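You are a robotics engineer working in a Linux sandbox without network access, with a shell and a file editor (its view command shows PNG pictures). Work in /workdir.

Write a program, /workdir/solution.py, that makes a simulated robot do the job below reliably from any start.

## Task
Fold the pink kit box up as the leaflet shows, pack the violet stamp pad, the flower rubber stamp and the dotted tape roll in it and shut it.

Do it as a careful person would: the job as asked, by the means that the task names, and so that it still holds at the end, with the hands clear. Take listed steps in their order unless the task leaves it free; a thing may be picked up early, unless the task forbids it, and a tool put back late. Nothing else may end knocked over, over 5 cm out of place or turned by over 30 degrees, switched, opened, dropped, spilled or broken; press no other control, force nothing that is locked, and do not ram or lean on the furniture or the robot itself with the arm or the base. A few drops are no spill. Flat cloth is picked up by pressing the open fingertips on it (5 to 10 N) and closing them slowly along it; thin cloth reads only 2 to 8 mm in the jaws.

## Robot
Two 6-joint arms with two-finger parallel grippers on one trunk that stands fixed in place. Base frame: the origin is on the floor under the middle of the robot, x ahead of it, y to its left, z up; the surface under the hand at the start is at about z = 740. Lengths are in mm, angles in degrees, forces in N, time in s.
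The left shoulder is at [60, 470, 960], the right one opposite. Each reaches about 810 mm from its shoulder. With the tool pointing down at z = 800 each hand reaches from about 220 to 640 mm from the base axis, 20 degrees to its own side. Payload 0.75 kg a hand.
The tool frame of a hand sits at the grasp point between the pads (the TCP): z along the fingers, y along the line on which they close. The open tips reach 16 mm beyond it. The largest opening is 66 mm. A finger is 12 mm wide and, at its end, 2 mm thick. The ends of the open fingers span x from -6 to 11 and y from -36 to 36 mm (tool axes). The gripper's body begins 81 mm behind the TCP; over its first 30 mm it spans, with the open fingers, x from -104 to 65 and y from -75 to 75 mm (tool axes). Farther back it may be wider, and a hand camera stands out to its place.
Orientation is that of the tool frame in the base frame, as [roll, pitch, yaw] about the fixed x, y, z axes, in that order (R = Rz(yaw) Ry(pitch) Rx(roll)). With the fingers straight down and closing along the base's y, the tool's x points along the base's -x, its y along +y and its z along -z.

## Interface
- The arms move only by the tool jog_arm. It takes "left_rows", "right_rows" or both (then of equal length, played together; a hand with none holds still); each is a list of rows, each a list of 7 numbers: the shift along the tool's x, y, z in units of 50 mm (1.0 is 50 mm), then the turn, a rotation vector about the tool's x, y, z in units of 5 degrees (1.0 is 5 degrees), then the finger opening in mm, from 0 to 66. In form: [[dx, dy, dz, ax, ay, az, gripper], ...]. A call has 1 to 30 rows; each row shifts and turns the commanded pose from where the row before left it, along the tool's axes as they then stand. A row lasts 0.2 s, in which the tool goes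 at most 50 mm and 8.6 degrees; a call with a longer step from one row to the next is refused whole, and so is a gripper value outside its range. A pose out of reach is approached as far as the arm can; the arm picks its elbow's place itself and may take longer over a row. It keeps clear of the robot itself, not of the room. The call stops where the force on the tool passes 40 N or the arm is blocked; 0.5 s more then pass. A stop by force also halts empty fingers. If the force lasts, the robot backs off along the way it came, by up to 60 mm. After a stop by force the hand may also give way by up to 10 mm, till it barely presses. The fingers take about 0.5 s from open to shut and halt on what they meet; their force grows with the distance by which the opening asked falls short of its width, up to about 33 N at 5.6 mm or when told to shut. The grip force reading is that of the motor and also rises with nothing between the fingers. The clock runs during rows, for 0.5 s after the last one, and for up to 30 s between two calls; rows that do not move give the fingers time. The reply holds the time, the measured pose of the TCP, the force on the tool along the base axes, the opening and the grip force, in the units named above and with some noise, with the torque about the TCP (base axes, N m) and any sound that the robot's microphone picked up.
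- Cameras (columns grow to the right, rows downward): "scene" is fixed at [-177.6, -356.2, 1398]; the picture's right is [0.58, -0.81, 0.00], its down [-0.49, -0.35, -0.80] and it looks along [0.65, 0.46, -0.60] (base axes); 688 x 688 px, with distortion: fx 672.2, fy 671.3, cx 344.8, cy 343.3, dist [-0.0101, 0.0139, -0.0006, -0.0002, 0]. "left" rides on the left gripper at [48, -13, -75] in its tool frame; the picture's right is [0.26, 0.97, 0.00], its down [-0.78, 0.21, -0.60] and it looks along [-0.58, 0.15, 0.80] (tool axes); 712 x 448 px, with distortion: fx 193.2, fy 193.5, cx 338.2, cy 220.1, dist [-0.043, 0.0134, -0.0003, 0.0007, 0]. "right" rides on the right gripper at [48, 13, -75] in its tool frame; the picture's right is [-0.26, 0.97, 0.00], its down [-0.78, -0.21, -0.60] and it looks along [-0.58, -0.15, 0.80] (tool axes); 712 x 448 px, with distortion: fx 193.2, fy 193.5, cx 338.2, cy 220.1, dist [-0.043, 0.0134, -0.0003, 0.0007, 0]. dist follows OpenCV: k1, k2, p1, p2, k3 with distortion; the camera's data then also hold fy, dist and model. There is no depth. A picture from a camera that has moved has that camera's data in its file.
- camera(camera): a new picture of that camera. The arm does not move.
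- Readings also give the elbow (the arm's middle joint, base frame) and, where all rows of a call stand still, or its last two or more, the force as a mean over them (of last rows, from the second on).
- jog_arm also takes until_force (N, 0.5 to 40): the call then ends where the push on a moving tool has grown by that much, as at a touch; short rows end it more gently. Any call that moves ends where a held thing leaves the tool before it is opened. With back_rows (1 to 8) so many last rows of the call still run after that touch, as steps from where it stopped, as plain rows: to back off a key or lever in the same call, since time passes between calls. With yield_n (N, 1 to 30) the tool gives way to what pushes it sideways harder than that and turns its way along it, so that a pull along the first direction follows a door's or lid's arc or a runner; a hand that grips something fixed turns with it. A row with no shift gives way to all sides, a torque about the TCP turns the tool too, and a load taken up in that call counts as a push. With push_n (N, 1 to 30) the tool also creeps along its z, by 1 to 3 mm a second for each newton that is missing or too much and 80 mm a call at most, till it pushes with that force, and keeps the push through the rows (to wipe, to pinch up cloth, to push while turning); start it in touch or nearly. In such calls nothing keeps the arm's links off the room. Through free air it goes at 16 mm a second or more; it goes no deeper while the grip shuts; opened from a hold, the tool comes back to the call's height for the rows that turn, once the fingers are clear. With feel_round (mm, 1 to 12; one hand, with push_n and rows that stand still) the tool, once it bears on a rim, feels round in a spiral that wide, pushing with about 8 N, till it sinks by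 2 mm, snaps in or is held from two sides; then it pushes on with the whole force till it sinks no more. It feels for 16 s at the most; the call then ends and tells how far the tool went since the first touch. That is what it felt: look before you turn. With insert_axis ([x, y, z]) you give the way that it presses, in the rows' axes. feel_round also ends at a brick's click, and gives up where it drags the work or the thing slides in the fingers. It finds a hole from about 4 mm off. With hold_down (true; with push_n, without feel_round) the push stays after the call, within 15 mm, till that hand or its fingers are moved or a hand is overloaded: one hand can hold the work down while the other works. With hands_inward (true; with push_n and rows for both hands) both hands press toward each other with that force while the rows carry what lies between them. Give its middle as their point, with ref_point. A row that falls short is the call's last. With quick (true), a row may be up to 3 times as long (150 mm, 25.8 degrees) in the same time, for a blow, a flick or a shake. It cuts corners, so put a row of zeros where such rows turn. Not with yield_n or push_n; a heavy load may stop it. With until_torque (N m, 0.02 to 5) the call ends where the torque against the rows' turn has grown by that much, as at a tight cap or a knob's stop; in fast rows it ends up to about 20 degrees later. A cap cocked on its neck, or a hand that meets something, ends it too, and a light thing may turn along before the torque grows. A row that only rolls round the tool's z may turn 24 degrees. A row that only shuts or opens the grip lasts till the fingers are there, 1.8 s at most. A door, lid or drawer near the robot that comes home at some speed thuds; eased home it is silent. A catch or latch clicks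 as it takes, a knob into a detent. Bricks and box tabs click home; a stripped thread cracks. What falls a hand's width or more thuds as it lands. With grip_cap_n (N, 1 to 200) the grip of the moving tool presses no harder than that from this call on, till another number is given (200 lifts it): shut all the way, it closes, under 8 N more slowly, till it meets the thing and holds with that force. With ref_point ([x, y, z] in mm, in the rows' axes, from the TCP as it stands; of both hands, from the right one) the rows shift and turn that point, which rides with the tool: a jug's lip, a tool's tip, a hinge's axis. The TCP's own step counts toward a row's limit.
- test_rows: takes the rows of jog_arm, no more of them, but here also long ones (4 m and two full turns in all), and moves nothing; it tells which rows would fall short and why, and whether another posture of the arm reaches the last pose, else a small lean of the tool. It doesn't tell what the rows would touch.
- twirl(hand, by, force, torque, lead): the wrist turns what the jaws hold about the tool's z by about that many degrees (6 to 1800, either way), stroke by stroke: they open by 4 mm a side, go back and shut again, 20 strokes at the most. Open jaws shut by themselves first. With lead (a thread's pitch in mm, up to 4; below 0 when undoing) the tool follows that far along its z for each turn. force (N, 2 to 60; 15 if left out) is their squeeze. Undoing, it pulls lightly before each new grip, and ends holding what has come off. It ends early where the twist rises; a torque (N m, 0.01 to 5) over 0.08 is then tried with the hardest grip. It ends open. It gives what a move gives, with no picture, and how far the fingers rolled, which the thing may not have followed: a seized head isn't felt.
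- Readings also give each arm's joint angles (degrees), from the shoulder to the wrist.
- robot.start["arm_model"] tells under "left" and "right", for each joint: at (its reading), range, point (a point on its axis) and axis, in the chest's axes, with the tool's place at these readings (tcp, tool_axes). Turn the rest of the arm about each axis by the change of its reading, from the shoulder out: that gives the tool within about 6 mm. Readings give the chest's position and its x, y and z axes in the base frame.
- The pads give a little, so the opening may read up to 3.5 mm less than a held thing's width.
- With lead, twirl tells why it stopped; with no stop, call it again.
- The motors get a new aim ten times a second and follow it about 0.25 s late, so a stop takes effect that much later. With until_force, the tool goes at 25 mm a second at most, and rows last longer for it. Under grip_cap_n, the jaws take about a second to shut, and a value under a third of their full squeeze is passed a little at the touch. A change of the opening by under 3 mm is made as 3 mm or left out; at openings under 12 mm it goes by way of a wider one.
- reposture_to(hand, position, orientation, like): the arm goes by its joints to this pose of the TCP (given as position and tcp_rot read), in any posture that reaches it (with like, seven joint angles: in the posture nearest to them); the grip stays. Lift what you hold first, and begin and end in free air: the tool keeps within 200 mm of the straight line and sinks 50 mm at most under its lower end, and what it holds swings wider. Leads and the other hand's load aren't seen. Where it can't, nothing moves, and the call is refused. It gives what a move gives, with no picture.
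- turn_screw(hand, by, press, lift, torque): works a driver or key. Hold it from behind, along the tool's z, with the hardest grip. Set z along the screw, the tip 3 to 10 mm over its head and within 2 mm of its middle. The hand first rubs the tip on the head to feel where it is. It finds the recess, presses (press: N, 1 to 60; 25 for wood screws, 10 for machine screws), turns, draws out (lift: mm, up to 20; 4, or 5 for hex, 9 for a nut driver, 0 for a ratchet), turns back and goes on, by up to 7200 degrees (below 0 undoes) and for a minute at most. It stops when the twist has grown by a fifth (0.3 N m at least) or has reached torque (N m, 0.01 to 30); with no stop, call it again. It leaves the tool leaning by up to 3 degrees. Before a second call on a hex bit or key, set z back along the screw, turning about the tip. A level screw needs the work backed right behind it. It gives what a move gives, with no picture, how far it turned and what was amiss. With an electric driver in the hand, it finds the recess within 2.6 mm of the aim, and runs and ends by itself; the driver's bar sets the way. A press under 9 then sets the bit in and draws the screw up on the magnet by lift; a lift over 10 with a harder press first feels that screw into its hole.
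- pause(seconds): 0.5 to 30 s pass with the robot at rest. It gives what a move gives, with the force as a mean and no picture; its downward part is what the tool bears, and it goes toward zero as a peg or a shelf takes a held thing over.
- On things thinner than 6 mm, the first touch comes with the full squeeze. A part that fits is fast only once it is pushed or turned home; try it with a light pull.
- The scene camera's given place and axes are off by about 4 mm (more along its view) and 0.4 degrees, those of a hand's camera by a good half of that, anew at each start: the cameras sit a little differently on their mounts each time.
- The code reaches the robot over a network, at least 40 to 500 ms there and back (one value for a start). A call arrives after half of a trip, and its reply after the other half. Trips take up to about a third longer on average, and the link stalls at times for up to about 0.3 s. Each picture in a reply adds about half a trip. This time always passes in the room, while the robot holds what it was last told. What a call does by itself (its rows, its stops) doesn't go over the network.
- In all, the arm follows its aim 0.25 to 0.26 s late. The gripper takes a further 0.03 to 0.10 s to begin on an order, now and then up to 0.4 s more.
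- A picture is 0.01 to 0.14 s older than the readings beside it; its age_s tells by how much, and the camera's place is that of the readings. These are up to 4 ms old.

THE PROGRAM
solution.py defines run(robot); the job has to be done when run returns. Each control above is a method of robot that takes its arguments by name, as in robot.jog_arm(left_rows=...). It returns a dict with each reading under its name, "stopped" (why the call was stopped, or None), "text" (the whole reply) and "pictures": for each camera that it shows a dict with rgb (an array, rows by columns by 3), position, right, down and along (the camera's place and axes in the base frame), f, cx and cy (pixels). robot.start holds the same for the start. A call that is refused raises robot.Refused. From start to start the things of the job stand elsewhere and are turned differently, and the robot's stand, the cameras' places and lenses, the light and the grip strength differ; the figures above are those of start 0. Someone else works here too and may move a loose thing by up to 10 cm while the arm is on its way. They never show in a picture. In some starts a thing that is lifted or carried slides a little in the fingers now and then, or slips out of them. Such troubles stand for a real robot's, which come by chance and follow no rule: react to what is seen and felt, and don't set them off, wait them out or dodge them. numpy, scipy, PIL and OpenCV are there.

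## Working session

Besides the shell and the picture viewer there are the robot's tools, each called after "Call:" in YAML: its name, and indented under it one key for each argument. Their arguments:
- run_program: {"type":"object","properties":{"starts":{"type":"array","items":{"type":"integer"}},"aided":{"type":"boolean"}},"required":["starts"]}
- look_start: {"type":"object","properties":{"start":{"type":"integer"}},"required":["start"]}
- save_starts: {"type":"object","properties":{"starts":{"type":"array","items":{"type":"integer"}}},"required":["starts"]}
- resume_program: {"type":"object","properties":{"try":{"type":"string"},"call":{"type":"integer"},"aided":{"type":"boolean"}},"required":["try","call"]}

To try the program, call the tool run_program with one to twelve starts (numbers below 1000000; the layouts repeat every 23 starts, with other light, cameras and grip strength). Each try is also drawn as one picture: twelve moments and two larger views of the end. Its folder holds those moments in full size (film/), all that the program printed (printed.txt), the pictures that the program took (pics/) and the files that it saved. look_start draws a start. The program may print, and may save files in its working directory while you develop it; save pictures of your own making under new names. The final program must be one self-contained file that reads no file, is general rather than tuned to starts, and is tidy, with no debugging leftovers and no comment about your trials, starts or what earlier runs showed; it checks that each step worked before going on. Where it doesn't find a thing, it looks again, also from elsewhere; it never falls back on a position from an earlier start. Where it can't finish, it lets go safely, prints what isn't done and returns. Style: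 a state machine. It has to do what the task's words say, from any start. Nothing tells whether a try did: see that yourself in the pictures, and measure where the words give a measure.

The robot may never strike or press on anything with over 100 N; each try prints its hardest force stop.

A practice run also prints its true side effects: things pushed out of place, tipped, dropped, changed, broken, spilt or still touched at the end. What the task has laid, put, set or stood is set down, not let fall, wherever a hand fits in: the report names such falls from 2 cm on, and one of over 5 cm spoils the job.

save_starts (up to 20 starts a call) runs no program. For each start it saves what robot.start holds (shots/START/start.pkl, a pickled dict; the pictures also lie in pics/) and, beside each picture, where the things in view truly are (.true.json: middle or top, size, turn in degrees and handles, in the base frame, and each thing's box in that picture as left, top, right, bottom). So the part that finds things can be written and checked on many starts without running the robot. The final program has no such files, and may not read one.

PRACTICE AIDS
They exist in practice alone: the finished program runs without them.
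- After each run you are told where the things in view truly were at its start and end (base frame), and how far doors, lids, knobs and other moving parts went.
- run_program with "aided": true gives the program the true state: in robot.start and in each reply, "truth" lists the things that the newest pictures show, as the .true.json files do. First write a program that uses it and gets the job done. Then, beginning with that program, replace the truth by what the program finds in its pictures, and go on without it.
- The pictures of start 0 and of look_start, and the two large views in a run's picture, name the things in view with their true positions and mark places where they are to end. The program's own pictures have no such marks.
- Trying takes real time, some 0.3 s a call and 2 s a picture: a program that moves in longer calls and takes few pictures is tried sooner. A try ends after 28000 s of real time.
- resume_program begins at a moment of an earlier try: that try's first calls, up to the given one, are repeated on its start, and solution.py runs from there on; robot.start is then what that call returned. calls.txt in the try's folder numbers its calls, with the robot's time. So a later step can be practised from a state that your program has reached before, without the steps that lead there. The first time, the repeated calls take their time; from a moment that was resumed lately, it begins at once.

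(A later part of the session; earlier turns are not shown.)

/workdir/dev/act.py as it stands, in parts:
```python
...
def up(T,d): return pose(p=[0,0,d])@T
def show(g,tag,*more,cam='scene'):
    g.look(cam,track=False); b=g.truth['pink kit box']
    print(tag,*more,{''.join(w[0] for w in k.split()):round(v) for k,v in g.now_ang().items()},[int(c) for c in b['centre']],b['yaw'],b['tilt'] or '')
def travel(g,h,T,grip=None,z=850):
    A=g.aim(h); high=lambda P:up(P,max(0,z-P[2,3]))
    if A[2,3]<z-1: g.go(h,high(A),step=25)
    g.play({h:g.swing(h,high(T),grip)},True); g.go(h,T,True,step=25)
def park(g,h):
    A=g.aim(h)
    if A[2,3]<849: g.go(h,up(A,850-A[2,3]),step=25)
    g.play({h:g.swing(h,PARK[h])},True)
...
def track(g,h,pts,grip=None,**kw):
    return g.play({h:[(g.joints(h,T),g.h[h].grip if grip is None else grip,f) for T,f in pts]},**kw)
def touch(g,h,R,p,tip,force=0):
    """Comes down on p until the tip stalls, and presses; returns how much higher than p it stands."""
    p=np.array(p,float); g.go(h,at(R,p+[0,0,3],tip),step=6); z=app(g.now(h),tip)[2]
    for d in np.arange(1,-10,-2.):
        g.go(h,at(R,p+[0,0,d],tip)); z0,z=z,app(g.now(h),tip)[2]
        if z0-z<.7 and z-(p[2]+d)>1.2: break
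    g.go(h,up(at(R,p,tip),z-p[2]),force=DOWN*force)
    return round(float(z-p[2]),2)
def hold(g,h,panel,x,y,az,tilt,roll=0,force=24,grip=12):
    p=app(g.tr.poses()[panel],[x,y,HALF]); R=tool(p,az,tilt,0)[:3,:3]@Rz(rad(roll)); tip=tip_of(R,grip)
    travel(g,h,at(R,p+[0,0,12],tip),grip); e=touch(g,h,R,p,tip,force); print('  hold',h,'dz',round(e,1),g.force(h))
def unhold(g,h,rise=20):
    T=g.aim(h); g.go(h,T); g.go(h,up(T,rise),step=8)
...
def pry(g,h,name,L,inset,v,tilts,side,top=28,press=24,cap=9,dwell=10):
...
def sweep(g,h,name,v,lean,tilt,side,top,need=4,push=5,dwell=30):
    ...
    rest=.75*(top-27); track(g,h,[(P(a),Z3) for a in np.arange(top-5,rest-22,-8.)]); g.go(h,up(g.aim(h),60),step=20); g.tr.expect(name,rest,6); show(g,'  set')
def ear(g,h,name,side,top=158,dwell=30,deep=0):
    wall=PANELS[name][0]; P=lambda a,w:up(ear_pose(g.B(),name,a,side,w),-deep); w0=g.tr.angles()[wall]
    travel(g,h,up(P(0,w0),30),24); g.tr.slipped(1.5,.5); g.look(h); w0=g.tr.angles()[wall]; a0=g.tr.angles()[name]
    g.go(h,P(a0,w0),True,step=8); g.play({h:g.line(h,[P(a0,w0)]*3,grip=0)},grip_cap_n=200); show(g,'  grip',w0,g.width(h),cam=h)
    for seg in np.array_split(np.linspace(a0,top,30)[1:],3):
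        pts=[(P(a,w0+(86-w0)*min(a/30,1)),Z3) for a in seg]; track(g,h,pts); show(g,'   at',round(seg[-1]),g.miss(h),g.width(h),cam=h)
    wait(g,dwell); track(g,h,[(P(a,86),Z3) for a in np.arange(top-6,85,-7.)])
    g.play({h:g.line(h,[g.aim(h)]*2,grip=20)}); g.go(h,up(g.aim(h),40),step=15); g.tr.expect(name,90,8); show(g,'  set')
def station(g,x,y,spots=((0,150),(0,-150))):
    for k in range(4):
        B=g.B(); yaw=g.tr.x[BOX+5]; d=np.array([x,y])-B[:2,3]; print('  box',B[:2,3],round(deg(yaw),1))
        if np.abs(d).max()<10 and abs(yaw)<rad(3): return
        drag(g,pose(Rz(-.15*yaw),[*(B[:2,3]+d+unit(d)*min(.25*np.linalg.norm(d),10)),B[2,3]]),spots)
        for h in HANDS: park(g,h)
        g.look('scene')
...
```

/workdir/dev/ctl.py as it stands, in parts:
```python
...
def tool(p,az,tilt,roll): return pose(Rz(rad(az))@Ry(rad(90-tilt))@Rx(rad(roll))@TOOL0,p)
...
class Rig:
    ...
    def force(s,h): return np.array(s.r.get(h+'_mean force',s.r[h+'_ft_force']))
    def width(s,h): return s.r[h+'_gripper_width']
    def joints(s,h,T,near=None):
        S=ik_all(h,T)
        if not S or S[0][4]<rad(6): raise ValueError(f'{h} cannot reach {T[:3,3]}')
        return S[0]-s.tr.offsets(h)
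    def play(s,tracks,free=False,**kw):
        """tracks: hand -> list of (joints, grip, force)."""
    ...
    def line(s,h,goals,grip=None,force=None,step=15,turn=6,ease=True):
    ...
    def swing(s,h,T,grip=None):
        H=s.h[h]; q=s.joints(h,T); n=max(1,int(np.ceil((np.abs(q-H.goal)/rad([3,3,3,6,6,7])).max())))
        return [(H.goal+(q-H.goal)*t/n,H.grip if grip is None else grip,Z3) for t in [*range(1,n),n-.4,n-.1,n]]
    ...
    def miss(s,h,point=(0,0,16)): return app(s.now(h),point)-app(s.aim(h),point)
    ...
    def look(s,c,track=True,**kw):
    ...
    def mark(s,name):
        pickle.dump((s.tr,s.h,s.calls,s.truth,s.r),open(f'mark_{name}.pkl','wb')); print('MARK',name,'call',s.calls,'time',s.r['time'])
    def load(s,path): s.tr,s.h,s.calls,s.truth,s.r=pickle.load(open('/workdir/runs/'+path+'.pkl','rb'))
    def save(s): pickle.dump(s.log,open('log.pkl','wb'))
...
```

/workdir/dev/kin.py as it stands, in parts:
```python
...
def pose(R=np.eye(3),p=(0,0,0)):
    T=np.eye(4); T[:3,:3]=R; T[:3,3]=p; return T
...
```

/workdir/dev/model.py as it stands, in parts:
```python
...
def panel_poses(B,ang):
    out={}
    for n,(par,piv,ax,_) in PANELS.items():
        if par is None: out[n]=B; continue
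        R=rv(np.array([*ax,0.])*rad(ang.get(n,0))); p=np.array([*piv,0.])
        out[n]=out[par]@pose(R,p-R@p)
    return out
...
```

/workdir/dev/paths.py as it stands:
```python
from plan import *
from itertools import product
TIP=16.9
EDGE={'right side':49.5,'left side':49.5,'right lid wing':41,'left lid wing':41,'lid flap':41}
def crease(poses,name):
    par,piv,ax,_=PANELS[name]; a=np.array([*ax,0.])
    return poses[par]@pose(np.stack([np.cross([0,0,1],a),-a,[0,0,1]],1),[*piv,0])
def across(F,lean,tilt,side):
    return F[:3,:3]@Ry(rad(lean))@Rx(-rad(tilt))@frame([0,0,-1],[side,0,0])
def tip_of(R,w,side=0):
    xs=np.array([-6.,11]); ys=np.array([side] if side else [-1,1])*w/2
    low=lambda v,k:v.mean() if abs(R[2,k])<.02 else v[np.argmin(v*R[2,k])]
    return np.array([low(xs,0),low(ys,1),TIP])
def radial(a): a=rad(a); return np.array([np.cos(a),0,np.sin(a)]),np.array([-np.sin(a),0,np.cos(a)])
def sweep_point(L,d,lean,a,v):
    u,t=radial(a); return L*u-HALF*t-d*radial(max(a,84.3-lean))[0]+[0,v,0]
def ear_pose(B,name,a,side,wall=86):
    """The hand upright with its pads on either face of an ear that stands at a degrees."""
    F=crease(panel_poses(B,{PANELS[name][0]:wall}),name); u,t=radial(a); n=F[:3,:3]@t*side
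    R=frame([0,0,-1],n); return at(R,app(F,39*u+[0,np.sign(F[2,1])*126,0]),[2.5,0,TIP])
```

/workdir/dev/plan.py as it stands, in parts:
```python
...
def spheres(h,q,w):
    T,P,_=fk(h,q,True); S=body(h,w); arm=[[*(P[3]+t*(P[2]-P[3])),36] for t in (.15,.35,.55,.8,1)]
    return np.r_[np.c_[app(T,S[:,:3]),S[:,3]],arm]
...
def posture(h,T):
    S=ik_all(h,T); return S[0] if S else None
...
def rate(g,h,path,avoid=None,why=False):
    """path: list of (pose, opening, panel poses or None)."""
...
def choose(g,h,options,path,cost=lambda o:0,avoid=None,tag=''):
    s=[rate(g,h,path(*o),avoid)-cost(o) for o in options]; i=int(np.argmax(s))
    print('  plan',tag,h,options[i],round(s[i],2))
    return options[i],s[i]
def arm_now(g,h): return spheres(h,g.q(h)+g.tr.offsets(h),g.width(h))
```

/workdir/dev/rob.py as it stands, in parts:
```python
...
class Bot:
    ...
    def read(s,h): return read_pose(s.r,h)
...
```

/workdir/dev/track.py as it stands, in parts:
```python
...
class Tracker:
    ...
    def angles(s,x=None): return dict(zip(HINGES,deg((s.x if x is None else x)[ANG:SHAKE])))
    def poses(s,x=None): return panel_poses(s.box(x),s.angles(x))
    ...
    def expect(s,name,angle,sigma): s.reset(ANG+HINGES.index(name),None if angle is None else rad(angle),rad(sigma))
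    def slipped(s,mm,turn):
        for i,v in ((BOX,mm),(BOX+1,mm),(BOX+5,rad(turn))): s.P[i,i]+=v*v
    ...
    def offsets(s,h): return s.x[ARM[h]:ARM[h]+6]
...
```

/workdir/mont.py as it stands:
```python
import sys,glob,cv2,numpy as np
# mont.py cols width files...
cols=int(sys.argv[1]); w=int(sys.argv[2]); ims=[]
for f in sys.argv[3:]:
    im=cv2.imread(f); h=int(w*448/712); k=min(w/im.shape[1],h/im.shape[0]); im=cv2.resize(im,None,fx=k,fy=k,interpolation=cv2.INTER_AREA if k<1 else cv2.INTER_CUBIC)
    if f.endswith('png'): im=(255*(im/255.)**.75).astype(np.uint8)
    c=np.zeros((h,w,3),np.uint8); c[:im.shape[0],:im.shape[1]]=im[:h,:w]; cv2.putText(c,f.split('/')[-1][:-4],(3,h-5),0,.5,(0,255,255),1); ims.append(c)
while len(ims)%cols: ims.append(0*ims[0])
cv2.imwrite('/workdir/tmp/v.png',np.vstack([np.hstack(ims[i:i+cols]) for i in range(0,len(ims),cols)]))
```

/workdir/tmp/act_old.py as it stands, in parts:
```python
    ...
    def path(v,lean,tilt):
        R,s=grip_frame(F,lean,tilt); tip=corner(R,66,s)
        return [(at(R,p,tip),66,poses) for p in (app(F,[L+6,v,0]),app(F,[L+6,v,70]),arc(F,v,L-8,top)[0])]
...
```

```bash
cd /workdir && python3 - <<'E'
s=open('dev/act.py').read()
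a=s.index('def travel('); b=s.index('def park(')
new='''def clearance(g,h,track):
    other=arm_now(g,OTHER[h]); return min(gap(spheres(h,q+g.tr.offsets(h),w),other) for q,w,_ in track)
def travel(g,h,T,grip=None,z=850):
    high=lambda P:up(P,max(0,z-P[2,3])); o=OTHER[h]
    if g.aim(h)[2,3]<z-1: g.go(h,high(g.aim(h)),step=25)
    if not g.h[o].force.any() and clearance(g,h,g.swing(h,high(T),grip)+g.swing(h,T,grip)[-1:])<60: park(g,o)
    c=clearance(g,h,g.swing(h,high(T),grip))
    if c<15: print('   TIGHT',h,round(c))
    g.play({h:g.swing(h,high(T),grip)},True); g.go(h,T,True,step=25)
'''
s=s[:a]+new+s[b:]
open('dev/act.py','w').write(s)
E
cat > solution.py <<'E'
import sys; sys.path.insert(0,'/workdir/dev')
from act import *
def run(robot):
    g=Rig(robot)
    try: work(g)
    finally: g.save()
def work(g):
    g.load('030_start4/mark_pried')
    hold(g,'right','base',-30,-50,30,30); sweep(g,'left','right side',45,5,10,-1,133); unhold(g,'right')
    hold(g,'right','base',30,-50,90,40); sweep(g,'left','left side',-45,10,0,-1,133); g.mark('sides')
    ear(g,'left','left back ear',-1); g.mark('ear1')
E
```

```text
(no output)
```

Call:
resume_program:
  try: "030_start4"
  call: 84
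  aided: true

```text
start 4: the program ran to its end; ended at 387 s after 57 calls; force stops 0; side effects: none; picture: runs/031_start4/film.png
truly, at the start (base frame, mm): pink kit box middle [392.0, 9.0, 741.0], turned -3.0 degrees; violet stamp pad middle [444.0, -259.0, 748.0], turned 48.0 degrees; pink kit box inside top [392.0, 10.0, 743.0], turned -3.0 degrees; flower rubber stamp middle [455.0, -347.0, 749.0], turned 93.0 degrees; dotted tape roll middle [534.0, -282.0, 749.0], turned 161.0 degrees; pink kit box inner wall middle [385.0, -143.0, 741.0], turned to -0.0 degrees (shut 90.0, open 0.0); pink kit box left side middle [276.0, 14.0, 741.0], turned to 0.0 degrees (shut 90.0, open 0.0); pink kit box back wall middle [396.0, 105.0, 741.0], turned to -0.0 degrees (shut 90.0, open 0.0); pink kit box wall top middle [387.0, -115.0, 741.0], turned to -0.0 degrees (shut 90.0, open 0.0); pink kit box left back ear middle [280.0, 109.0, 741.0], turned to 0.0 degrees (shut 90.0, open 0.0); pink kit box front wall middle [388.0, -87.0, 741.0], turned to -0.0 degrees (shut 90.0, open 0.0); pink kit box left front ear middle [272.0, -84.0, 741.0], turned to -0.0 degrees (shut 90.0, open 0.0); pink kit box right side middle [508.0, 4.0, 741.0], turned to 0.0 degrees (shut 90.0, open 0.0); pink kit box right back ear middle [512.0, 99.0, 741.0], turned to 0.0 degrees (shut 90.0, open 0.0); pink kit box lid middle [400.0, 196.0, 741.0], turned to -0.0 degrees (shut 90.0, open 0.0); pink kit box left lid wing middle [295.0, 203.0, 741.0], turned to 0.0 degrees (shut 90.0, open 0.0)
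truly, at the end (base frame, mm): pink kit box middle [385.0, 98.0, 742.0], turned -2.0 degrees; violet stamp pad middle [444.0, -259.0, 748.0], turned 48.0 degrees; pink kit box inside top [385.0, 100.0, 743.0], turned -2.0 degrees; flower rubber stamp middle [455.0, -347.0, 749.0], turned 93.0 degrees; dotted tape roll middle [534.0, -282.0, 749.0], turned 161.0 degrees; pink kit box right side middle [482.0, 95.0, 766.0], turned to 77.8 degrees (shut 90.0, open 0.0); pink kit box left back ear middle [319.0, 175.0, 770.0], turned to 76.0 degrees (shut 90.0, open 0.0); pink kit box right front ear middle [479.0, -2.0, 765.0], turned to 0.0 degrees (shut 90.0, open 0.0); pink kit box front wall middle [383.0, 2.0, 742.0], turned to 0.3 degrees (shut 90.0, open 0.0); pink kit box wall top middle [382.0, -26.0, 742.0], turned to -0.1 degrees (shut 90.0, open 0.0); pink kit box back wall middle [388.0, 194.0, 742.0], turned to -0.3 degrees (shut 90.0, open 0.0); pink kit box left side middle [290.0, 101.0, 766.0], turned to 81.7 degrees (shut 90.0, open 0.0); pink kit box inner wall middle [381.0, -53.0, 742.0], turned to 0.1 degrees (shut 90.0, open 0.0); pink kit box right back ear middle [484.0, 191.0, 766.0], turned to 0.0 degrees (shut 90.0, open 0.0); pink kit box left front ear middle [287.0, 3.0, 766.0], turned to -0.9 degrees (shut 90.0, open 0.0); pink kit box lid middle [390.0, 285.0, 741.0], turned to 0.2 degrees (shut 90.0, open 0.0)
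truly, parts that move: pink kit box inner wall turns from 90 (shut) to 0 (open) degrees: -0 at the start, -0 to 0.1 on the way, 0.1 at the end; pink kit box left side turns from 90 (shut) to 0 (open) degrees: 0 at the start, 0 to 136.8 on the way, 81.7 at the end; pink kit box back wall turns from 90 (shut) to 0 (open) degrees: -0 at the start, -0.5 to 0.1 on the way, -0.3 at the end; pink kit box wall top turns from 90 (shut) to 0 (open) degrees: -0 at the start, -0.1 to -0 on the way, -0.1 at the end; pink kit box left back ear turns from 90 (shut) to 0 (open) degrees: 0 at the start, -4.7 to 127.7 on the way, 76 at the end; pink kit box front wall turns from 90 (shut) to 0 (open) degrees: -0 at the start, -0 to 0.3 on the way, 0.3 at the end; pink kit box left front ear turns from 90 (shut) to 0 (open) degrees: -0 at the start, -4.8 to -0 on the way, -0.9 at the end; pink kit box right side turns from 90 (shut) to 0 (open) degrees: 0 at the start, 0 to 131.5 on the way, 77.8 at the end
  hold right dz 2.6 [ 7.7 14.5 19.2]
  seen 12.0
  top [-2.7 -1.8  2.2] {'ls': 18, 'rs': 131} [393, 107, 741] 3.0 
  set {'ls': 18, 'rs': 78} [393, 107, 741] 4.0 
  hold right dz -0.6 [ 8.1 11.  18.7]
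  seen 17.9
  top [ 0.7  0.  -2.3] {'lbe': -5, 'ls': 137, 'rs': 78, 'lfe': -5} [392, 106, 741] 3.0 
  set {'lbe': -1, 'ls': 81, 'rs': 78, 'lfe': -1} [392, 106, 741] 3.0 
MARK sides call 124 time 326.6
  grip 82.24558959584499 1.9 {'lbe': -1, 'ls': 89, 'rs': 78, 'lfe': -1} [392, 105, 742] 3.0 
   at 54 [ 1.3  1.  -1.7] 1.9 {'lbe': 54, 'ls': 88, 'rs': 78, 'lfe': -1} [392, 105, 742] 3.0 
   at 109 [ 1.2 -1.2 -0.9] 1.9 {'lbe': 109, 'ls': 87, 'rs': 78, 'lfe': -1} [392, 105, 741] 3.0 
   STOPPED 135 stopped in row 9 (left hand): the arm was blocked (hand on the other arm); the commanded pose is now
   at 158 [-0. -0.  0.] 2.3 {'lbe': 128, 'ls': 88, 'rs': 78, 'lfe': -1} [405, 114, 742] -12.0 
  set {'lbe': 76, 'ls': 82, 'rs': 78, 'lfe': -1} [385, 98, 742] -2.0 
MARK ear1 call 141 time 386.2
```

```bash
cd /workdir && python3 - <<'E'
s=open('dev/act.py').read()
s=s.replace("""    for seg in np.array_split(np.linspace(a0,top,30)[1:],3):
        pts=[(P(a,w0+(86-w0)*min(a/30,1)),Z3) for a in seg]; track(g,h,pts); show(g,'   at',round(seg[-1]),g.miss(h),g.width(h),cam=h)
""","""    track(g,h,[(P(a,w0+(86-w0)*min(a/30,1)),Z3) for a in np.linspace(a0,top,27)[1:]]); show(g,'   at',g.miss(h),g.width(h),cam=h)
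""").replace("; show(g,'  grip',w0,g.width(h),cam=h)","")
open('dev/act.py','w').write(s)
E
cat > solution.py <<'E'
import sys; sys.path.insert(0,'/workdir/dev')
from act import *
def run(robot):
    g=Rig(robot)
    try: work(g)
    finally: g.save()
def work(g):
    g.load('031_start4/mark_sides'); unhold(g,'right'); park(g,'left')
    hold(g,'right','front wall',0,-105,60,40)
    ear(g,'left','left back ear',-1,top=150); ear(g,'left','right back ear',-1,top=140); unhold(g,'right'); park(g,'left'); park(g,'right'); g.look('scene'); g.mark('back')
    station(g,400,-55); g.mark('B')
    hold(g,'left','back wall',0,105,-60,40)
    ear(g,'right','left front ear',1,top=140); ear(g,'right','right front ear',1,top=140); unhold(g,'left'); park(g,'left'); park(g,'right'); g.look('scene'); g.mark('ears')
E
```

```text
(no output)
```

Call:
resume_program:
  try: "031_start4"
  call: 124
  aided: true

```text
start 4: the program crashed; ended at 344 s after 9 calls; force stops 0; side effects: kit box front is still touched; picture: runs/032_start4/film.png
truly, at the start (base frame, mm): pink kit box middle [392.0, 9.0, 741.0], turned -3.0 degrees; violet stamp pad middle [444.0, -259.0, 748.0], turned 48.0 degrees; pink kit box inside top [392.0, 10.0, 743.0], turned -3.0 degrees; flower rubber stamp middle [455.0, -347.0, 749.0], turned 93.0 degrees; dotted tape roll middle [534.0, -282.0, 749.0], turned 161.0 degrees; pink kit box inner wall middle [385.0, -143.0, 741.0], turned to -0.0 degrees (shut 90.0, open 0.0); pink kit box left side middle [276.0, 14.0, 741.0], turned to 0.0 degrees (shut 90.0, open 0.0); pink kit box back wall middle [396.0, 105.0, 741.0], turned to -0.0 degrees (shut 90.0, open 0.0); pink kit box wall top middle [387.0, -115.0, 741.0],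 turned to -0.0 degrees (shut 90.0, open 0.0); pink kit box left back ear middle [280.0, 109.0, 741.0], turned to 0.0 degrees (shut 90.0, open 0.0); pink kit box front wall middle [388.0, -87.0, 741.0], turned to -0.0 degrees (shut 90.0, open 0.0); pink kit box left front ear middle [272.0, -84.0, 741.0], turned to -0.0 degrees (shut 90.0, open 0.0); pink kit box right side middle [508.0, 4.0, 741.0], turned to 0.0 degrees (shut 90.0, open 0.0); pink kit box right back ear middle [512.0, 99.0, 741.0], turned to 0.0 degrees (shut 90.0, open 0.0); pink kit box lid middle [400.0, 196.0, 741.0], turned to -0.0 degrees (shut 90.0, open 0.0); pink kit box left lid wing middle [295.0, 203.0, 741.0], turned to 0.0 degrees (shut 90.0, open 0.0)
truly, at the end (base frame, mm): pink kit box middle [392.0, 105.0, 742.0], turned 3.0 degrees; violet stamp pad middle [444.0, -259.0, 748.0], turned 48.0 degrees; pink kit box inside top [392.0, 107.0, 743.0], turned 3.0 degrees; flower rubber stamp middle [455.0, -347.0, 749.0], turned 93.0 degrees; dotted tape roll middle [534.0, -282.0, 749.0], turned 161.0 degrees; pink kit box front wall middle [397.0, 9.0, 742.0], turned to 0.0 degrees (shut 90.0, open 0.0); pink kit box wall top middle [399.0, -19.0, 742.0], turned to -0.1 degrees (shut 90.0, open 0.0); pink kit box inner wall middle [400.0, -46.0, 742.0], turned to 0.1 degrees (shut 90.0, open 0.0); pink kit box right front ear middle [494.0, 13.0, 765.0], turned to 0.0 degrees (shut 90.0, open 0.0); pink kit box left front ear middle [302.0, 3.0, 766.0], turned to -0.9 degrees (shut 90.0, open 0.0); pink kit box right side middle [489.0, 110.0, 766.0], turned to 78.1 degrees (shut 90.0, open 0.0); pink kit box left side middle [297.0, 100.0, 766.0], turned to 81.4 degrees (shut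 90.0, open 0.0); pink kit box back wall middle [387.0, 201.0, 742.0], turned to 0.0 degrees (shut 90.0, open 0.0); pink kit box right back ear middle [484.0, 206.0, 765.0], turned to 0.0 degrees (shut 90.0, open 0.0); pink kit box left back ear middle [292.0, 196.0, 766.0], turned to -0.9 degrees (shut 90.0, open 0.0); pink kit box lid middle [382.0, 292.0, 742.0], turned to -0.0 degrees (shut 90.0, open 0.0)
truly, parts that move: pink kit box inner wall turns from 90 (shut) to 0 (open) degrees: -0 at the start, -0 to 0.1 on the way, 0.1 at the end; pink kit box left side turns from 90 (shut) to 0 (open) degrees: 0 at the start, 0 to 136.8 on the way, 81.4 at the end; pink kit box back wall turns from 90 (shut) to 0 (open) degrees: -0 at the start, -0 to -0 on the way, 0 at the end; pink kit box wall top turns from 90 (shut) to 0 (open) degrees: -0 at the start, -0.1 to -0 on the way, -0.1 at the end; pink kit box left back ear turns from 90 (shut) to 0 (open) degrees: 0 at the start, -4.7 to 0 on the way, -0.9 at the end; pink kit box front wall turns from 90 (shut) to 0 (open) degrees: -0 at the start, -0 to 0.1 on the way, 0 at the end; pink kit box left front ear turns from 90 (shut) to 0 (open) degrees: -0 at the start, -4.8 to -0 on the way, -0.9 at the end; pink kit box right side turns from 90 (shut) to 0 (open) degrees: 0 at the start, 0 to 131.5 on the way, 78.1 at the end
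Traceback (most recent call last):
  File "solution.py", line 5, in run
    try: work(g)
         ~~~~^^^
  File "solution.py", line 9, in work
    hold(g,'right','front wall',0,-105,60,40)
    ~~~~^^^^^^^^^^^^^^^^^^^^^^^^^^^^^^^^^^^^^
  File "/workdir/dev/act.py", line 33, in hold
    travel(g,h,at(R,p+[0,0,12],tip),grip); e=touch(g,h,R,p,tip,force); print('  hold',h,'dz',round(e,1),g.force(h))
                                             ~~~~~^^^^^^^^^^^^^^^^^^^
  File "/workdir/dev/act.py", line 27, in touch
    g.go(h,at(R,p+[0,0,d],tip)); z0,z=z,app(g.now(h),tip)[2]
    ~~~~^^^^^^^^^^^^^^^^^^^^^^^
  File "/workdir/dev/ctl.py", line 84, in go
    def go(s,h,goals,free=False,**kw): return s.play({h:s.line(h,goals,**kw)},free)
                                                        ~~~~~~^^^^^^^^^^^^^^
  File "/workdir/dev/ctl.py", line 78, in line
    for t in ts: q=s.joints(h,lerp(A,B,t),q); out.append((q,H.grip if grip is None else grip,Z3 if force is None else force))
                   ~~~~~~~~^^^^^^^^^^^^^^^^^
  File "/workdir/dev/ctl.py", line 27, in joints
    if not S or S[0][4]<rad(6): raise ValueError(f'{h} cannot reach {T[:3,3]}')
                                ^^^^^^^^^^^^^^^^^^^^^^^^^^^^^^^^^^^^^^^^^^^^^^^
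ValueError: right cannot reach [405.   -2.3 759.8]
```

```bash
cd /workdir && python3 - <<'E'
s=open('dev/act.py').read()
a=s.index('def hold('); b=s.index('def unhold(')
new='''def swept(h,path): return np.concatenate([spheres(h,posture(h,T),w) for T,w,*_ in path])
def hold(g,h,spots,path,force=24,grip=12,poses=None):
    """Presses on one of the spots (panel, x, y), clear of the other hand's path."""
    avoid=swept(OTHER[h],path); sg=-1 if h=='left' else 1; P=g.tr.poses()
    def spot(k,az,tilt,roll,z=0):
        p=app(P[spots[k][0]],[*spots[k][1:],HALF]); R=tool(p,az,tilt,0)[:3,:3]@Rz(rad(roll)); tip=tip_of(R,grip)
        return at(R,p+[0,0,z],tip),p,tip
    opts=list(product(range(len(spots)),sg*np.arange(0,121,30),(10,20,30,40),(0,180)))
    o,score=choose(g,h,opts,lambda *o:[(spot(*o,z)[0],grip,ps) for z,ps in ((0,poses or P),(0,P),(60,None))],lambda o:o[2]/300+o[0]/100,avoid,'hold')
    T,p,tip=spot(*o); travel(g,h,up(T,12),grip); touch(g,h,T[:3,:3],p,tip,force)
'''
s=s[:a]+new+s[b:]
s=s.replace("def ear(g,h,name,side,top=158,dwell=30,deep=0):\n","def ear(g,h,name,side,top=158,dwell=30,deep=0,spots=None):\n")
s=s.replace("    travel(g,h,up(P(0,w0),30),24);","    hold(g,OTHER[h],spots,[(P(a,86),3) for a in np.linspace(0,top,7)])\n    travel(g,h,up(P(0,w0),30),24);")
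s=s.replace("g.tr.expect(name,90,8); show(g,'  set')","g.tr.expect(name,85,8); show(g,'  set'); park(g,h); unhold(g,OTHER[h])")
open('dev/act.py','w').write(s)
E
cat > solution.py <<'E'
import sys; sys.path.insert(0,'/workdir/dev')
from act import *
def run(robot):
    g=Rig(robot)
    try: work(g)
    finally: g.save()
def work(g):
    g.load('031_start4/mark_sides'); unhold(g,'right'); park(g,'left')
    S=[('front wall',x,-105) for x in (0,-40,40)]
    ear(g,'left','left back ear',-1,top=150,spots=S); ear(g,'left','right back ear',-1,top=140,spots=S); park(g,'right'); g.look('scene'); g.mark('back')
    station(g,400,-55); g.mark('B')
    S=[('back wall',x,105) for x in (0,-40,40)]
    ear(g,'right','left front ear',1,top=140,spots=S); ear(g,'right','right front ear',1,top=140,spots=S); park(g,'left'); g.look('scene'); g.mark('ears')
E
```

```text
(no output)
```

Call:
resume_program:
  try: "031_start4"
  call: 124
  aided: true

```text
start 4: the program ran to its end; ended at 748 s after 148 calls; force stops 0; side effects: none; picture: runs/033_start4/film.png
truly, at the start (base frame, mm): pink kit box middle [392.0, 9.0, 741.0], turned -3.0 degrees; violet stamp pad middle [444.0, -259.0, 748.0], turned 48.0 degrees; pink kit box inside top [392.0, 10.0, 743.0], turned -3.0 degrees; flower rubber stamp middle [455.0, -347.0, 749.0], turned 93.0 degrees; dotted tape roll middle [534.0, -282.0, 749.0], turned 161.0 degrees; pink kit box inner wall middle [385.0, -143.0, 741.0], turned to -0.0 degrees (shut 90.0, open 0.0); pink kit box left side middle [276.0, 14.0, 741.0], turned to 0.0 degrees (shut 90.0, open 0.0); pink kit box back wall middle [396.0, 105.0, 741.0], turned to -0.0 degrees (shut 90.0, open 0.0); pink kit box wall top middle [387.0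, -115.0, 741.0], turned to -0.0 degrees (shut 90.0, open 0.0); pink kit box left back ear middle [280.0, 109.0, 741.0], turned to 0.0 degrees (shut 90.0, open 0.0); pink kit box front wall middle [388.0, -87.0, 741.0], turned to -0.0 degrees (shut 90.0, open 0.0); pink kit box left front ear middle [272.0, -84.0, 741.0], turned to -0.0 degrees (shut 90.0, open 0.0); pink kit box right side middle [508.0, 4.0, 741.0], turned to 0.0 degrees (shut 90.0, open 0.0); pink kit box right back ear middle [512.0, 99.0, 741.0], turned to 0.0 degrees (shut 90.0, open 0.0); pink kit box lid middle [400.0, 196.0, 741.0], turned to -0.0 degrees (shut 90.0, open 0.0); pink kit box left lid wing middle [295.0, 203.0, 741.0], turned to 0.0 degrees (shut 90.0, open 0.0)
truly, at the end (base frame, mm): pink kit box middle [401.0, -48.0, 742.0], turned 0.0 degrees; pink kit box inside top [401.0, -47.0, 743.0], turned 0.0 degrees; flower rubber stamp middle [455.0, -347.0, 749.0], turned 93.0 degrees; dotted tape roll middle [534.0, -282.0, 749.0], turned 161.0 degrees; red swatch pad middle [295.0, 530.0, 752.0], turned -90.0 degrees; spine bar middle [351.0, 530.0, 751.0], turned -90.0 degrees; purple swatch pad middle [419.0, 530.0, 752.0], turned -90.0 degrees; slatted paper rest middle [410.0, 530.0, 744.0], turned -90.0 degrees; pink kit box lid flap middle [403.0, 225.0, 742.0], turned to 0.0 degrees (shut 90.0, open 0.0); pink kit box inner wall middle [400.0, -200.0, 742.0], turned to 0.0 degrees (shut 90.0, open 0.0); orange swatch pad middle [497.0, 530.0, 752.0], turned -90.0 degrees; pink kit box left front ear middle [335.0, -119.0, 770.0], turned to 83.5 degrees (shut 90.0, open 0.0); pink kit box wall top middle [400.0, -172.0, 742.0], turned to -0.0 degrees (shut 90.0,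 open 0.0); pink kit box left lid wing middle [297.0, 143.0, 742.0], turned to 0.1 degrees (shut 90.0, open 0.0); pink kit box front wall middle [401.0, -145.0, 742.0], turned to 0.0 degrees (shut 90.0, open 0.0); pink kit box lid middle [403.0, 139.0, 742.0], turned to 0.1 degrees (shut 90.0, open 0.0)
truly, parts that move: pink kit box inner wall turns from 90 (shut) to 0 (open) degrees: -0 at the start, -0 to 0.1 on the way, 0 at the end; pink kit box left side turns from 90 (shut) to 0 (open) degrees: 0 at the start, 0 to 90.2 on the way, 81.9 at the end; pink kit box back wall turns from 90 (shut) to 0 (open) degrees: -0 at the start, -0.8 to 0.9 on the way, -0 at the end; pink kit box wall top turns from 90 (shut) to 0 (open) degrees: -0 at the start, -0.1 to 0.2 on the way, -0 at the end; pink kit box left back ear turns from 90 (shut) to 0 (open) degrees: 0 at the start, -0.9 to 150.6 on the way, 87.9 at the end; pink kit box front wall turns from 90 (shut) to 0 (open) degrees: -0 at the start, -0 to 1.2 on the way, 0 at the end; pink kit box left front ear turns from 90 (shut) to 0 (open) degrees: -0 at the start, -1.3 to 140.1 on the way, 83.5 at the end; pink kit box right side turns from 90 (shut) to 0 (open) degrees: 0 at the start, 0 to 89.2 on the way, 78.6 at the end
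  plan hold right (0, np.int64(90), 20, 180) 0.99
   at [ 1.1 -0.7 -0.6] 1.9 {'lbe': 150, 'ls': 88, 'rs': 78, 'lfe': -1} [392, 105, 741] 3.0 
  set {'lbe': 88, 'ls': 82, 'rs': 78, 'lfe': -1} [392, 105, 742] 3.0 
  plan hold right (0, np.int64(0), 10, 180) 1.03
   at [-1.1 -0.5 -2.6] 1.9 {'lbe': 88, 'bw': -1, 'ls': 82, 'rbe': 139, 'rs': 88, 'lfe': -1, 'fw': 1} [393, 106, 742] 3.0 1
  set {'lbe': 88, 'ls': 82, 'rbe': 84, 'rs': 78, 'lfe': -1} [393, 105, 742] 3.0 
MARK back call 180 time 503.4
  box [395.8 101. ] 2.5
  drag {'left': 0.49, 'right': 2.8} [array([4.1, 5. , 0.2]), array([-1.4, -5.4, -5.2])]
  box [406.7 -35.3] -1.8
  drag {'left': 1.08, 'right': -0.82} [array([ 4.1,  3.6, -0.1]), array([-1.4,  2. , -0. ])]
  box [402.7 -54.2] -0.8
MARK B call 224 time 590.3
  plan hold left (2, np.int64(-90), 10, 180) 1.01
   at [ 4.  -1.6 -0.4] 1.9 {'lbe': 88, 'ls': 90, 'rbe': 83, 'rs': 78, 'lfe': 139} [401, -49, 742] -1.0 
  set {'lbe': 88, 'ls': 82, 'rbe': 83, 'rs': 78, 'lfe': 84} [401, -49, 741] -1.0 
  plan hold left (0, np.int64(0), 10, 0) 1.03
   at [-1.4 -0.6 -1.7] 1.9 {'lbe': 88, 'bw': 1, 'ls': 82, 'rbe': 83, 'rs': 89, 'lfe': 84, 'rfe': 140} [401, -48, 742] 0.0 1
  set {'lbe': 88, 'ls': 82, 'rbe': 83, 'rs': 79, 'lfe': 84, 'rfe': 84} [401, -48, 741] 0.0 
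MARK ears call 272 time 747.8
```

```bash
cd /workdir && cat >> dev/paths.py <<'E'
def chain(front,over):
    """Where the inner wall begins, seen from the front crease (outward, 0, up), and the way it points."""
    return 49.2*radial(front)[0]+6.6*radial(front+over/2)[0],front+over
def roll_path(F,over,v,tilt,side):
    """Rows of (pose, opening, force, front wall, roll-over) that curl the front wall up and the inner wall over and down."""
    rows=[]
    for s in [*np.linspace(0,1,26),*np.linspace(1,2,17)[1:]]:
        front=90*min(s,1); a=np.interp(s,[0,1,2],[over,100,180]); I,psi=chain(front,a); u,t=radial(psi)
        lean=np.interp(s,[0,.25,.6,1,1.7,2],[42,42,24,15,3,0]); d=np.interp(psi,[over,45,100],[min(54*np.sin(rad(over))-3,9),13,15])
        p=I+47.5*u-HALF*t-d*radial(max(psi,114-lean))[0]+[0,v,0]
        w=np.interp(s,[0,.35,.7,1],[0,0,52,46]) if s<=1 else (HALF+1-p[0])/np.cos(rad(lean))
        R=across(F,lean,tilt,side); tip=np.array([tip_of(R,w)[0],-side*(w/2+np.interp(psi,[150,190],[2.5,0])),TIP])
        f=t*np.interp(s,[0,1,2],[1,4,6])-u*4*np.clip((70-psi)/30,0,1); f[0]*=s<=1
        rows.append((at(R,app(F,p),tip),w,F[:3,:3]@f,front,a))
    return rows
E
cat > tmp/s6.py <<'E'
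import sys; sys.path.insert(0,'/workdir/dev')
from paths import *
class G: tr=Tracker()
ang={'left side':82,'right side':80,**{f'{a} {b} ear':88 for a in('left','right') for b in('front','back')}}
for xc in (385,425):
  for yc in (-55,0,40):
    B=pose(p=[xc,yc,741.4]); F=crease(panel_poses(B,ang),'front wall'); out=[]
    for v,tilt,side in product((0,-25,-50,25),(-10,0,10,20),(1,-1)):
        path=[(T,w,None) for T,w,*_ in roll_path(F,15,v,tilt,side)[::3]]
        out.append((round(rate(G,'right',path),2),v,tilt,side))
    print(xc,yc,sorted(out)[::-1][:4],[o for o in out if o[1:3]==(0,0)])
print(F)
E
python3 tmp/s6.py
```

```text
385 -55 [(1.06, 25, 20, -1), (1.06, 25, 10, -1), (1.06, 25, 0, -1), (1.06, 0, 20, -1)] [(np.float64(-1.35), 0, 0, 1), (1.06, 0, 0, -1)]
385 0 [(1.06, 25, 10, -1), (1.06, 25, 0, -1), (1.06, 0, 20, -1), (1.06, 0, 10, -1)] [(np.float64(-1.59), 0, 0, 1), (1.06, 0, 0, -1)]
385 40 [(1.06, 25, 0, -1), (1.06, 0, 10, -1), (1.06, 0, 0, -1), (1.06, -25, 10, -1)] [(np.float64(-1.3), 0, 0, 1), (1.06, 0, 0, -1)]
425 -55 [(1.06, 25, 10, -1), (1.06, 25, 0, -1), (1.06, 25, -10, -1), (1.06, 0, 20, -1)] [(np.float64(-1.5), 0, 0, 1), (1.06, 0, 0, -1)]
425 0 [(1.06, 25, 0, -1), (1.06, 25, -10, -1), (1.06, 0, 10, -1), (1.06, 0, 0, -1)] [(np.float64(-1.08), 0, 0, 1), (1.06, 0, 0, -1)]
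425 40 [(1.06, 25, -10, -1), (1.06, -25, 0, -1), (1.06, -50, 10, -1), (1.06, -50, 0, -1)] [(np.float64(-1.54), 0, 0, 1), (np.float64(1.02), 0, 0, -1)]
[[  0.    1.    0.  425. ]
 [ -1.    0.    0.  -31.5]
 [  0.    0.    1.  741.4]
 [  0.    0.    0.    1. ]]
```

```bash
cd /workdir && cat >> dev/act.py <<'E'
def roll(g,h,v,tilt,side,over=15):
    path=lambda:roll_path(crease(g.tr.poses(),'front wall'),over,v,tilt,side); P=path()
    hold(g,OTHER[h],[('base',x,y) for y in (30,40) for x in (0,-30,30)],P[::4])
    out=pose(p=crease(g.tr.poses(),'front wall')[:3,0]*9)
    travel(g,h,up(out@P[0][0],30),0); g.tr.slipped(1.5,.5); g.look(h); P=path(); print('  seen',{k:round(g.tr.angles()[k]) for k in ('wall top','inner wall')})
    g.go(h,out@P[0][0],True,step=8)
    for i,j in ((0,7),(7,14),(14,21),(21,26),(26,31),(31,36),(36,42)):
        g.play({h:[(g.joints(h,T),w,f) for T,w,f,*_ in P[i:j]]},grip_cap_n=18); show(g,'  roll',round(P[j-1][3]),round(P[j-1][4]),g.width(h),g.miss(h),cam=h)
    g.play({h:g.line(h,[g.aim(h)]*5,grip=0)},grip_cap_n=25); show(g,'  squeezed',g.width(h),cam=h)
    g.play({h:g.line(h,[g.aim(h)]*2,grip=24)},grip_cap_n=200); show(g,'  let go',g.width(h),cam=h); g.go(h,up(g.aim(h),60),step=15); park(g,h); unhold(g,OTHER[h]); park(g,OTHER[h]); show(g,'  set')
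E
cat > solution.py <<'E'
import sys; sys.path.insert(0,'/workdir/dev')
from act import *
def run(robot):
    g=Rig(robot)
    try: work(g)
    finally: g.save()
def work(g):
    g.load('033_start4/mark_ears')
    pry(g,'right','wall top',54.1,7,0,(0,0),-1,top=35); g.tr.expect('wall top',8,4); g.tr.expect('inner wall',8,4); g.mark('inner'); park(g,'right')
    roll(g,'right',0,0,-1); g.mark('front')
E
```

```text
(no output)
```

Call:
resume_program:
  try: "033_start4"
  call: 272
  aided: true

```text
start 4: the program ran to its end; ended at 859 s after 57 calls; force stops 0; side effects: none; picture: runs/034_start4/film.png
truly, at the start (base frame, mm): pink kit box middle [392.0, 9.0, 741.0], turned -3.0 degrees; violet stamp pad middle [444.0, -259.0, 748.0], turned 48.0 degrees; pink kit box inside top [392.0, 10.0, 743.0], turned -3.0 degrees; flower rubber stamp middle [455.0, -347.0, 749.0], turned 93.0 degrees; dotted tape roll middle [534.0, -282.0, 749.0], turned 161.0 degrees; pink kit box inner wall middle [385.0, -143.0, 741.0], turned to -0.0 degrees (shut 90.0, open 0.0); pink kit box left side middle [276.0, 14.0, 741.0], turned to 0.0 degrees (shut 90.0, open 0.0); pink kit box back wall middle [396.0, 105.0, 741.0], turned to -0.0 degrees (shut 90.0, open 0.0); pink kit box wall top middle [387.0, -115.0, 741.0], turned to -0.0 degrees (shut 90.0, open 0.0); pink kit box left back ear middle [280.0, 109.0, 741.0], turned to 0.0 degrees (shut 90.0, open 0.0); pink kit box front wall middle [388.0, -87.0, 741.0], turned to -0.0 degrees (shut 90.0, open 0.0); pink kit box left front ear middle [272.0, -84.0, 741.0], turned to -0.0 degrees (shut 90.0, open 0.0); pink kit box right side middle [508.0, 4.0, 741.0], turned to 0.0 degrees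 (shut 90.0, open 0.0); pink kit box right back ear middle [512.0, 99.0, 741.0], turned to 0.0 degrees (shut 90.0, open 0.0); pink kit box lid middle [400.0, 196.0, 741.0], turned to -0.0 degrees (shut 90.0, open 0.0); pink kit box left lid wing middle [295.0, 203.0, 741.0], turned to 0.0 degrees (shut 90.0, open 0.0)
truly, at the end (base frame, mm): pink kit box middle [403.0, -38.0, 742.0], turned 0.0 degrees; violet stamp pad middle [443.0, -268.0, 748.0], turned 47.0 degrees; pink kit box inside top [403.0, -36.0, 743.0], turned 0.0 degrees; flower rubber stamp middle [455.0, -347.0, 749.0], turned 93.0 degrees; dotted tape roll middle [534.0, -282.0, 749.0], turned 161.0 degrees; red swatch pad middle [295.0, 530.0, 752.0], turned -90.0 degrees; spine bar middle [351.0, 530.0, 751.0], turned -90.0 degrees; purple swatch pad middle [419.0, 530.0, 752.0], turned -90.0 degrees; slatted paper rest middle [410.0, 530.0, 744.0], turned -90.0 degrees; pink kit box lid flap middle [404.0, 236.0, 742.0], turned to 0.0 degrees (shut 90.0, open 0.0); orange swatch pad middle [497.0, 530.0, 752.0], turned -90.0 degrees; pink kit box left lid wing middle [298.0, 153.0, 742.0], turned to 0.1 degrees (shut 90.0, open 0.0); pink kit box wall top middle [402.0, -128.0, 788.0], turned to 81.6 degrees (shut 90.0, open 0.0); pink kit box inner wall middle [402.0, -105.0, 802.0], turned to 1.6 degrees (shut 90.0, open 0.0); pink kit box left front ear middle [327.0, -100.0, 776.0], turned to 101.3 degrees (shut 90.0, open 0.0); pink kit box front wall middle [402.0, -120.0, 764.0], turned to 64.0 degrees (shut 90.0, open 0.0)
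truly, parts that move: pink kit box inner wall turns from 90 (shut) to 0 (open) degrees: -0 at the start, -6 to 14.9 on the way, 1.6 at the end; pink kit box left side turns from 90 (shut) to 0 (open) degrees: 0 at the start, 0 to 90.2 on the way, 65.8 at the end; pink kit box back wall turns from 90 (shut) to 0 (open) degrees: -0 at the start, -0.8 to 0.9 on the way, 0 at the end; pink kit box wall top turns from 90 (shut) to 0 (open) degrees: -0 at the start, -0.1 to 143.3 on the way, 81.6 at the end; pink kit box left back ear turns from 90 (shut) to 0 (open) degrees: 0 at the start, -0.9 to 150.6 on the way, 87.9 at the end; pink kit box front wall turns from 90 (shut) to 0 (open) degrees: -0 at the start, -0.1 to 113.6 on the way, 64 at the end; pink kit box left front ear turns from 90 (shut) to 0 (open) degrees: -0 at the start, -1.3 to 172 on the way, 101.3 at the end; pink kit box right side turns from 90 (shut) to 0 (open) degrees: 0 at the start, 0 to 89.2 on the way, 63.1 at the end
  top -0.14 58.5 54.3 {'iw': 14, 'lbe': 88, 'ls': 82, 'rbe': 83, 'rs': 79, 'lfe': 84, 'wt': 28, 'rfe': 84} [401, -48, 742] 0.0 
  set {'lbe': 88, 'ls': 82, 'rbe': 83, 'rs': 78, 'lfe': 83, 'wt': 11, 'rfe': 84} [403, -39, 742] 0.0 
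MARK inner call 290 time 789.7
  plan hold left (0, np.int64(-90), 40, 180) 0.92
  seen {'wall top': 12, 'inner wall': 12}
  roll 22 35 0.0 [-4.9 -0.9 -2.6] {'iw': 9, 'lbe': 88, 'ls': 82, 'rbe': 83, 'rs': 78, 'lfe': 83, 'fw': 11, 'wt': 27, 'rfe': 84} [403, -38, 741] 0.0 
  roll 47 59 24.7 [ 0.  -2.5 -0.1] {'iw': 11, 'lbe': 88, 'ls': 82, 'rbe': 83, 'rs': 78, 'lfe': 83, 'fw': 42, 'wt': 36, 'rfe': 84} [403, -38, 741] 0.0 
  roll 72 83 51.3 [-0.8 -3.4 -2.9] {'iw': 4, 'lbe': 88, 'ls': 81, 'rbe': 83, 'rs': 78, 'lfe': 90, 'fw': 88, 'wt': 24, 'rfe': 91} [403, -38, 741] 0.0 
  roll 90 100 47.5 [ 0.  -4.9  0.9] {'iw': 6, 'lbe': 88, 'ls': 68, 'rbe': 83, 'rs': 68, 'lfe': 153, 'fw': 106, 'wt': 62, 'rfe': 153} [403, -38, 741] 0.0 
  roll 90 125 38.0 [1.  5.1 7.2] {'iw': 4, 'lbe': 88, 'ls': 61, 'rbe': 83, 'rs': 60, 'lfe': 164, 'fw': 112, 'wt': 87, 'rfe': 164} [403, -38, 741] 0.0 
  roll 90 150 27.4 [ 1.1 15.3 13.2] {'iw': 4, 'lbe': 88, 'ls': 57, 'rbe': 83, 'rs': 57, 'lfe': 172, 'fw': 114, 'wt': 105, 'rfe': 172} [403, -38, 741] 0.0 
  roll 90 180 12.9 [ 1.4 21.  20.2] {'lbe': 88, 'ls': 62, 'rbe': 83, 'rs': 59, 'lfe': 171, 'fw': 104, 'wt': 129, 'rfe': 170} [403, -38, 741] 0.0 
  squeezed 11.8 {'iw': -6, 'lbe': 88, 'ls': 63, 'rbe': 83, 'rs': 60, 'lfe': 170, 'fw': 102, 'wt': 136, 'rfe': 170} [403, -38, 741] 0.0 
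  let go 23.9 {'iw': 7, 'lbe': 88, 'ls': 64, 'rbe': 83, 'rs': 61, 'lfe': 162, 'fw': 78, 'wt': 143, 'rfe': 162} [403, -38, 741] 0.0 
  set {'iw': 2, 'lbe': 88, 'ls': 64, 'rbe': 83, 'rs': 61, 'lfe': 101, 'fw': 64, 'wt': 82, 'rfe': 162} [403, -38, 742] 0.0 
MARK front call 329 time 858.7
```

```bash
cd /workdir && ls runs/034_start4/v*.jpg | tail -14 | tr '\n' ' '; python3 mont.py 3 520 $(ls runs/034_start4/v*_right.jpg | tail -8) $(ls runs/034_start4/v*_scene.jpg | tail -1)
```

```text
runs/034_start4/v0275_right.jpg runs/034_start4/v0287_scene.jpg runs/034_start4/v0290_scene.jpg runs/034_start4/v0302_right.jpg runs/034_start4/v0305_right.jpg runs/034_start4/v0307_right.jpg runs/034_start4/v0309_right.jpg runs/034_start4/v0311_right.jpg runs/034_start4/v0313_right.jpg runs/034_start4/v0315_right.jpg runs/034_start4/v0317_right.jpg runs/034_start4/v0319_right.jpg runs/034_start4/v0321_right.jpg runs/034_start4/v0329_scene.jpg 
```

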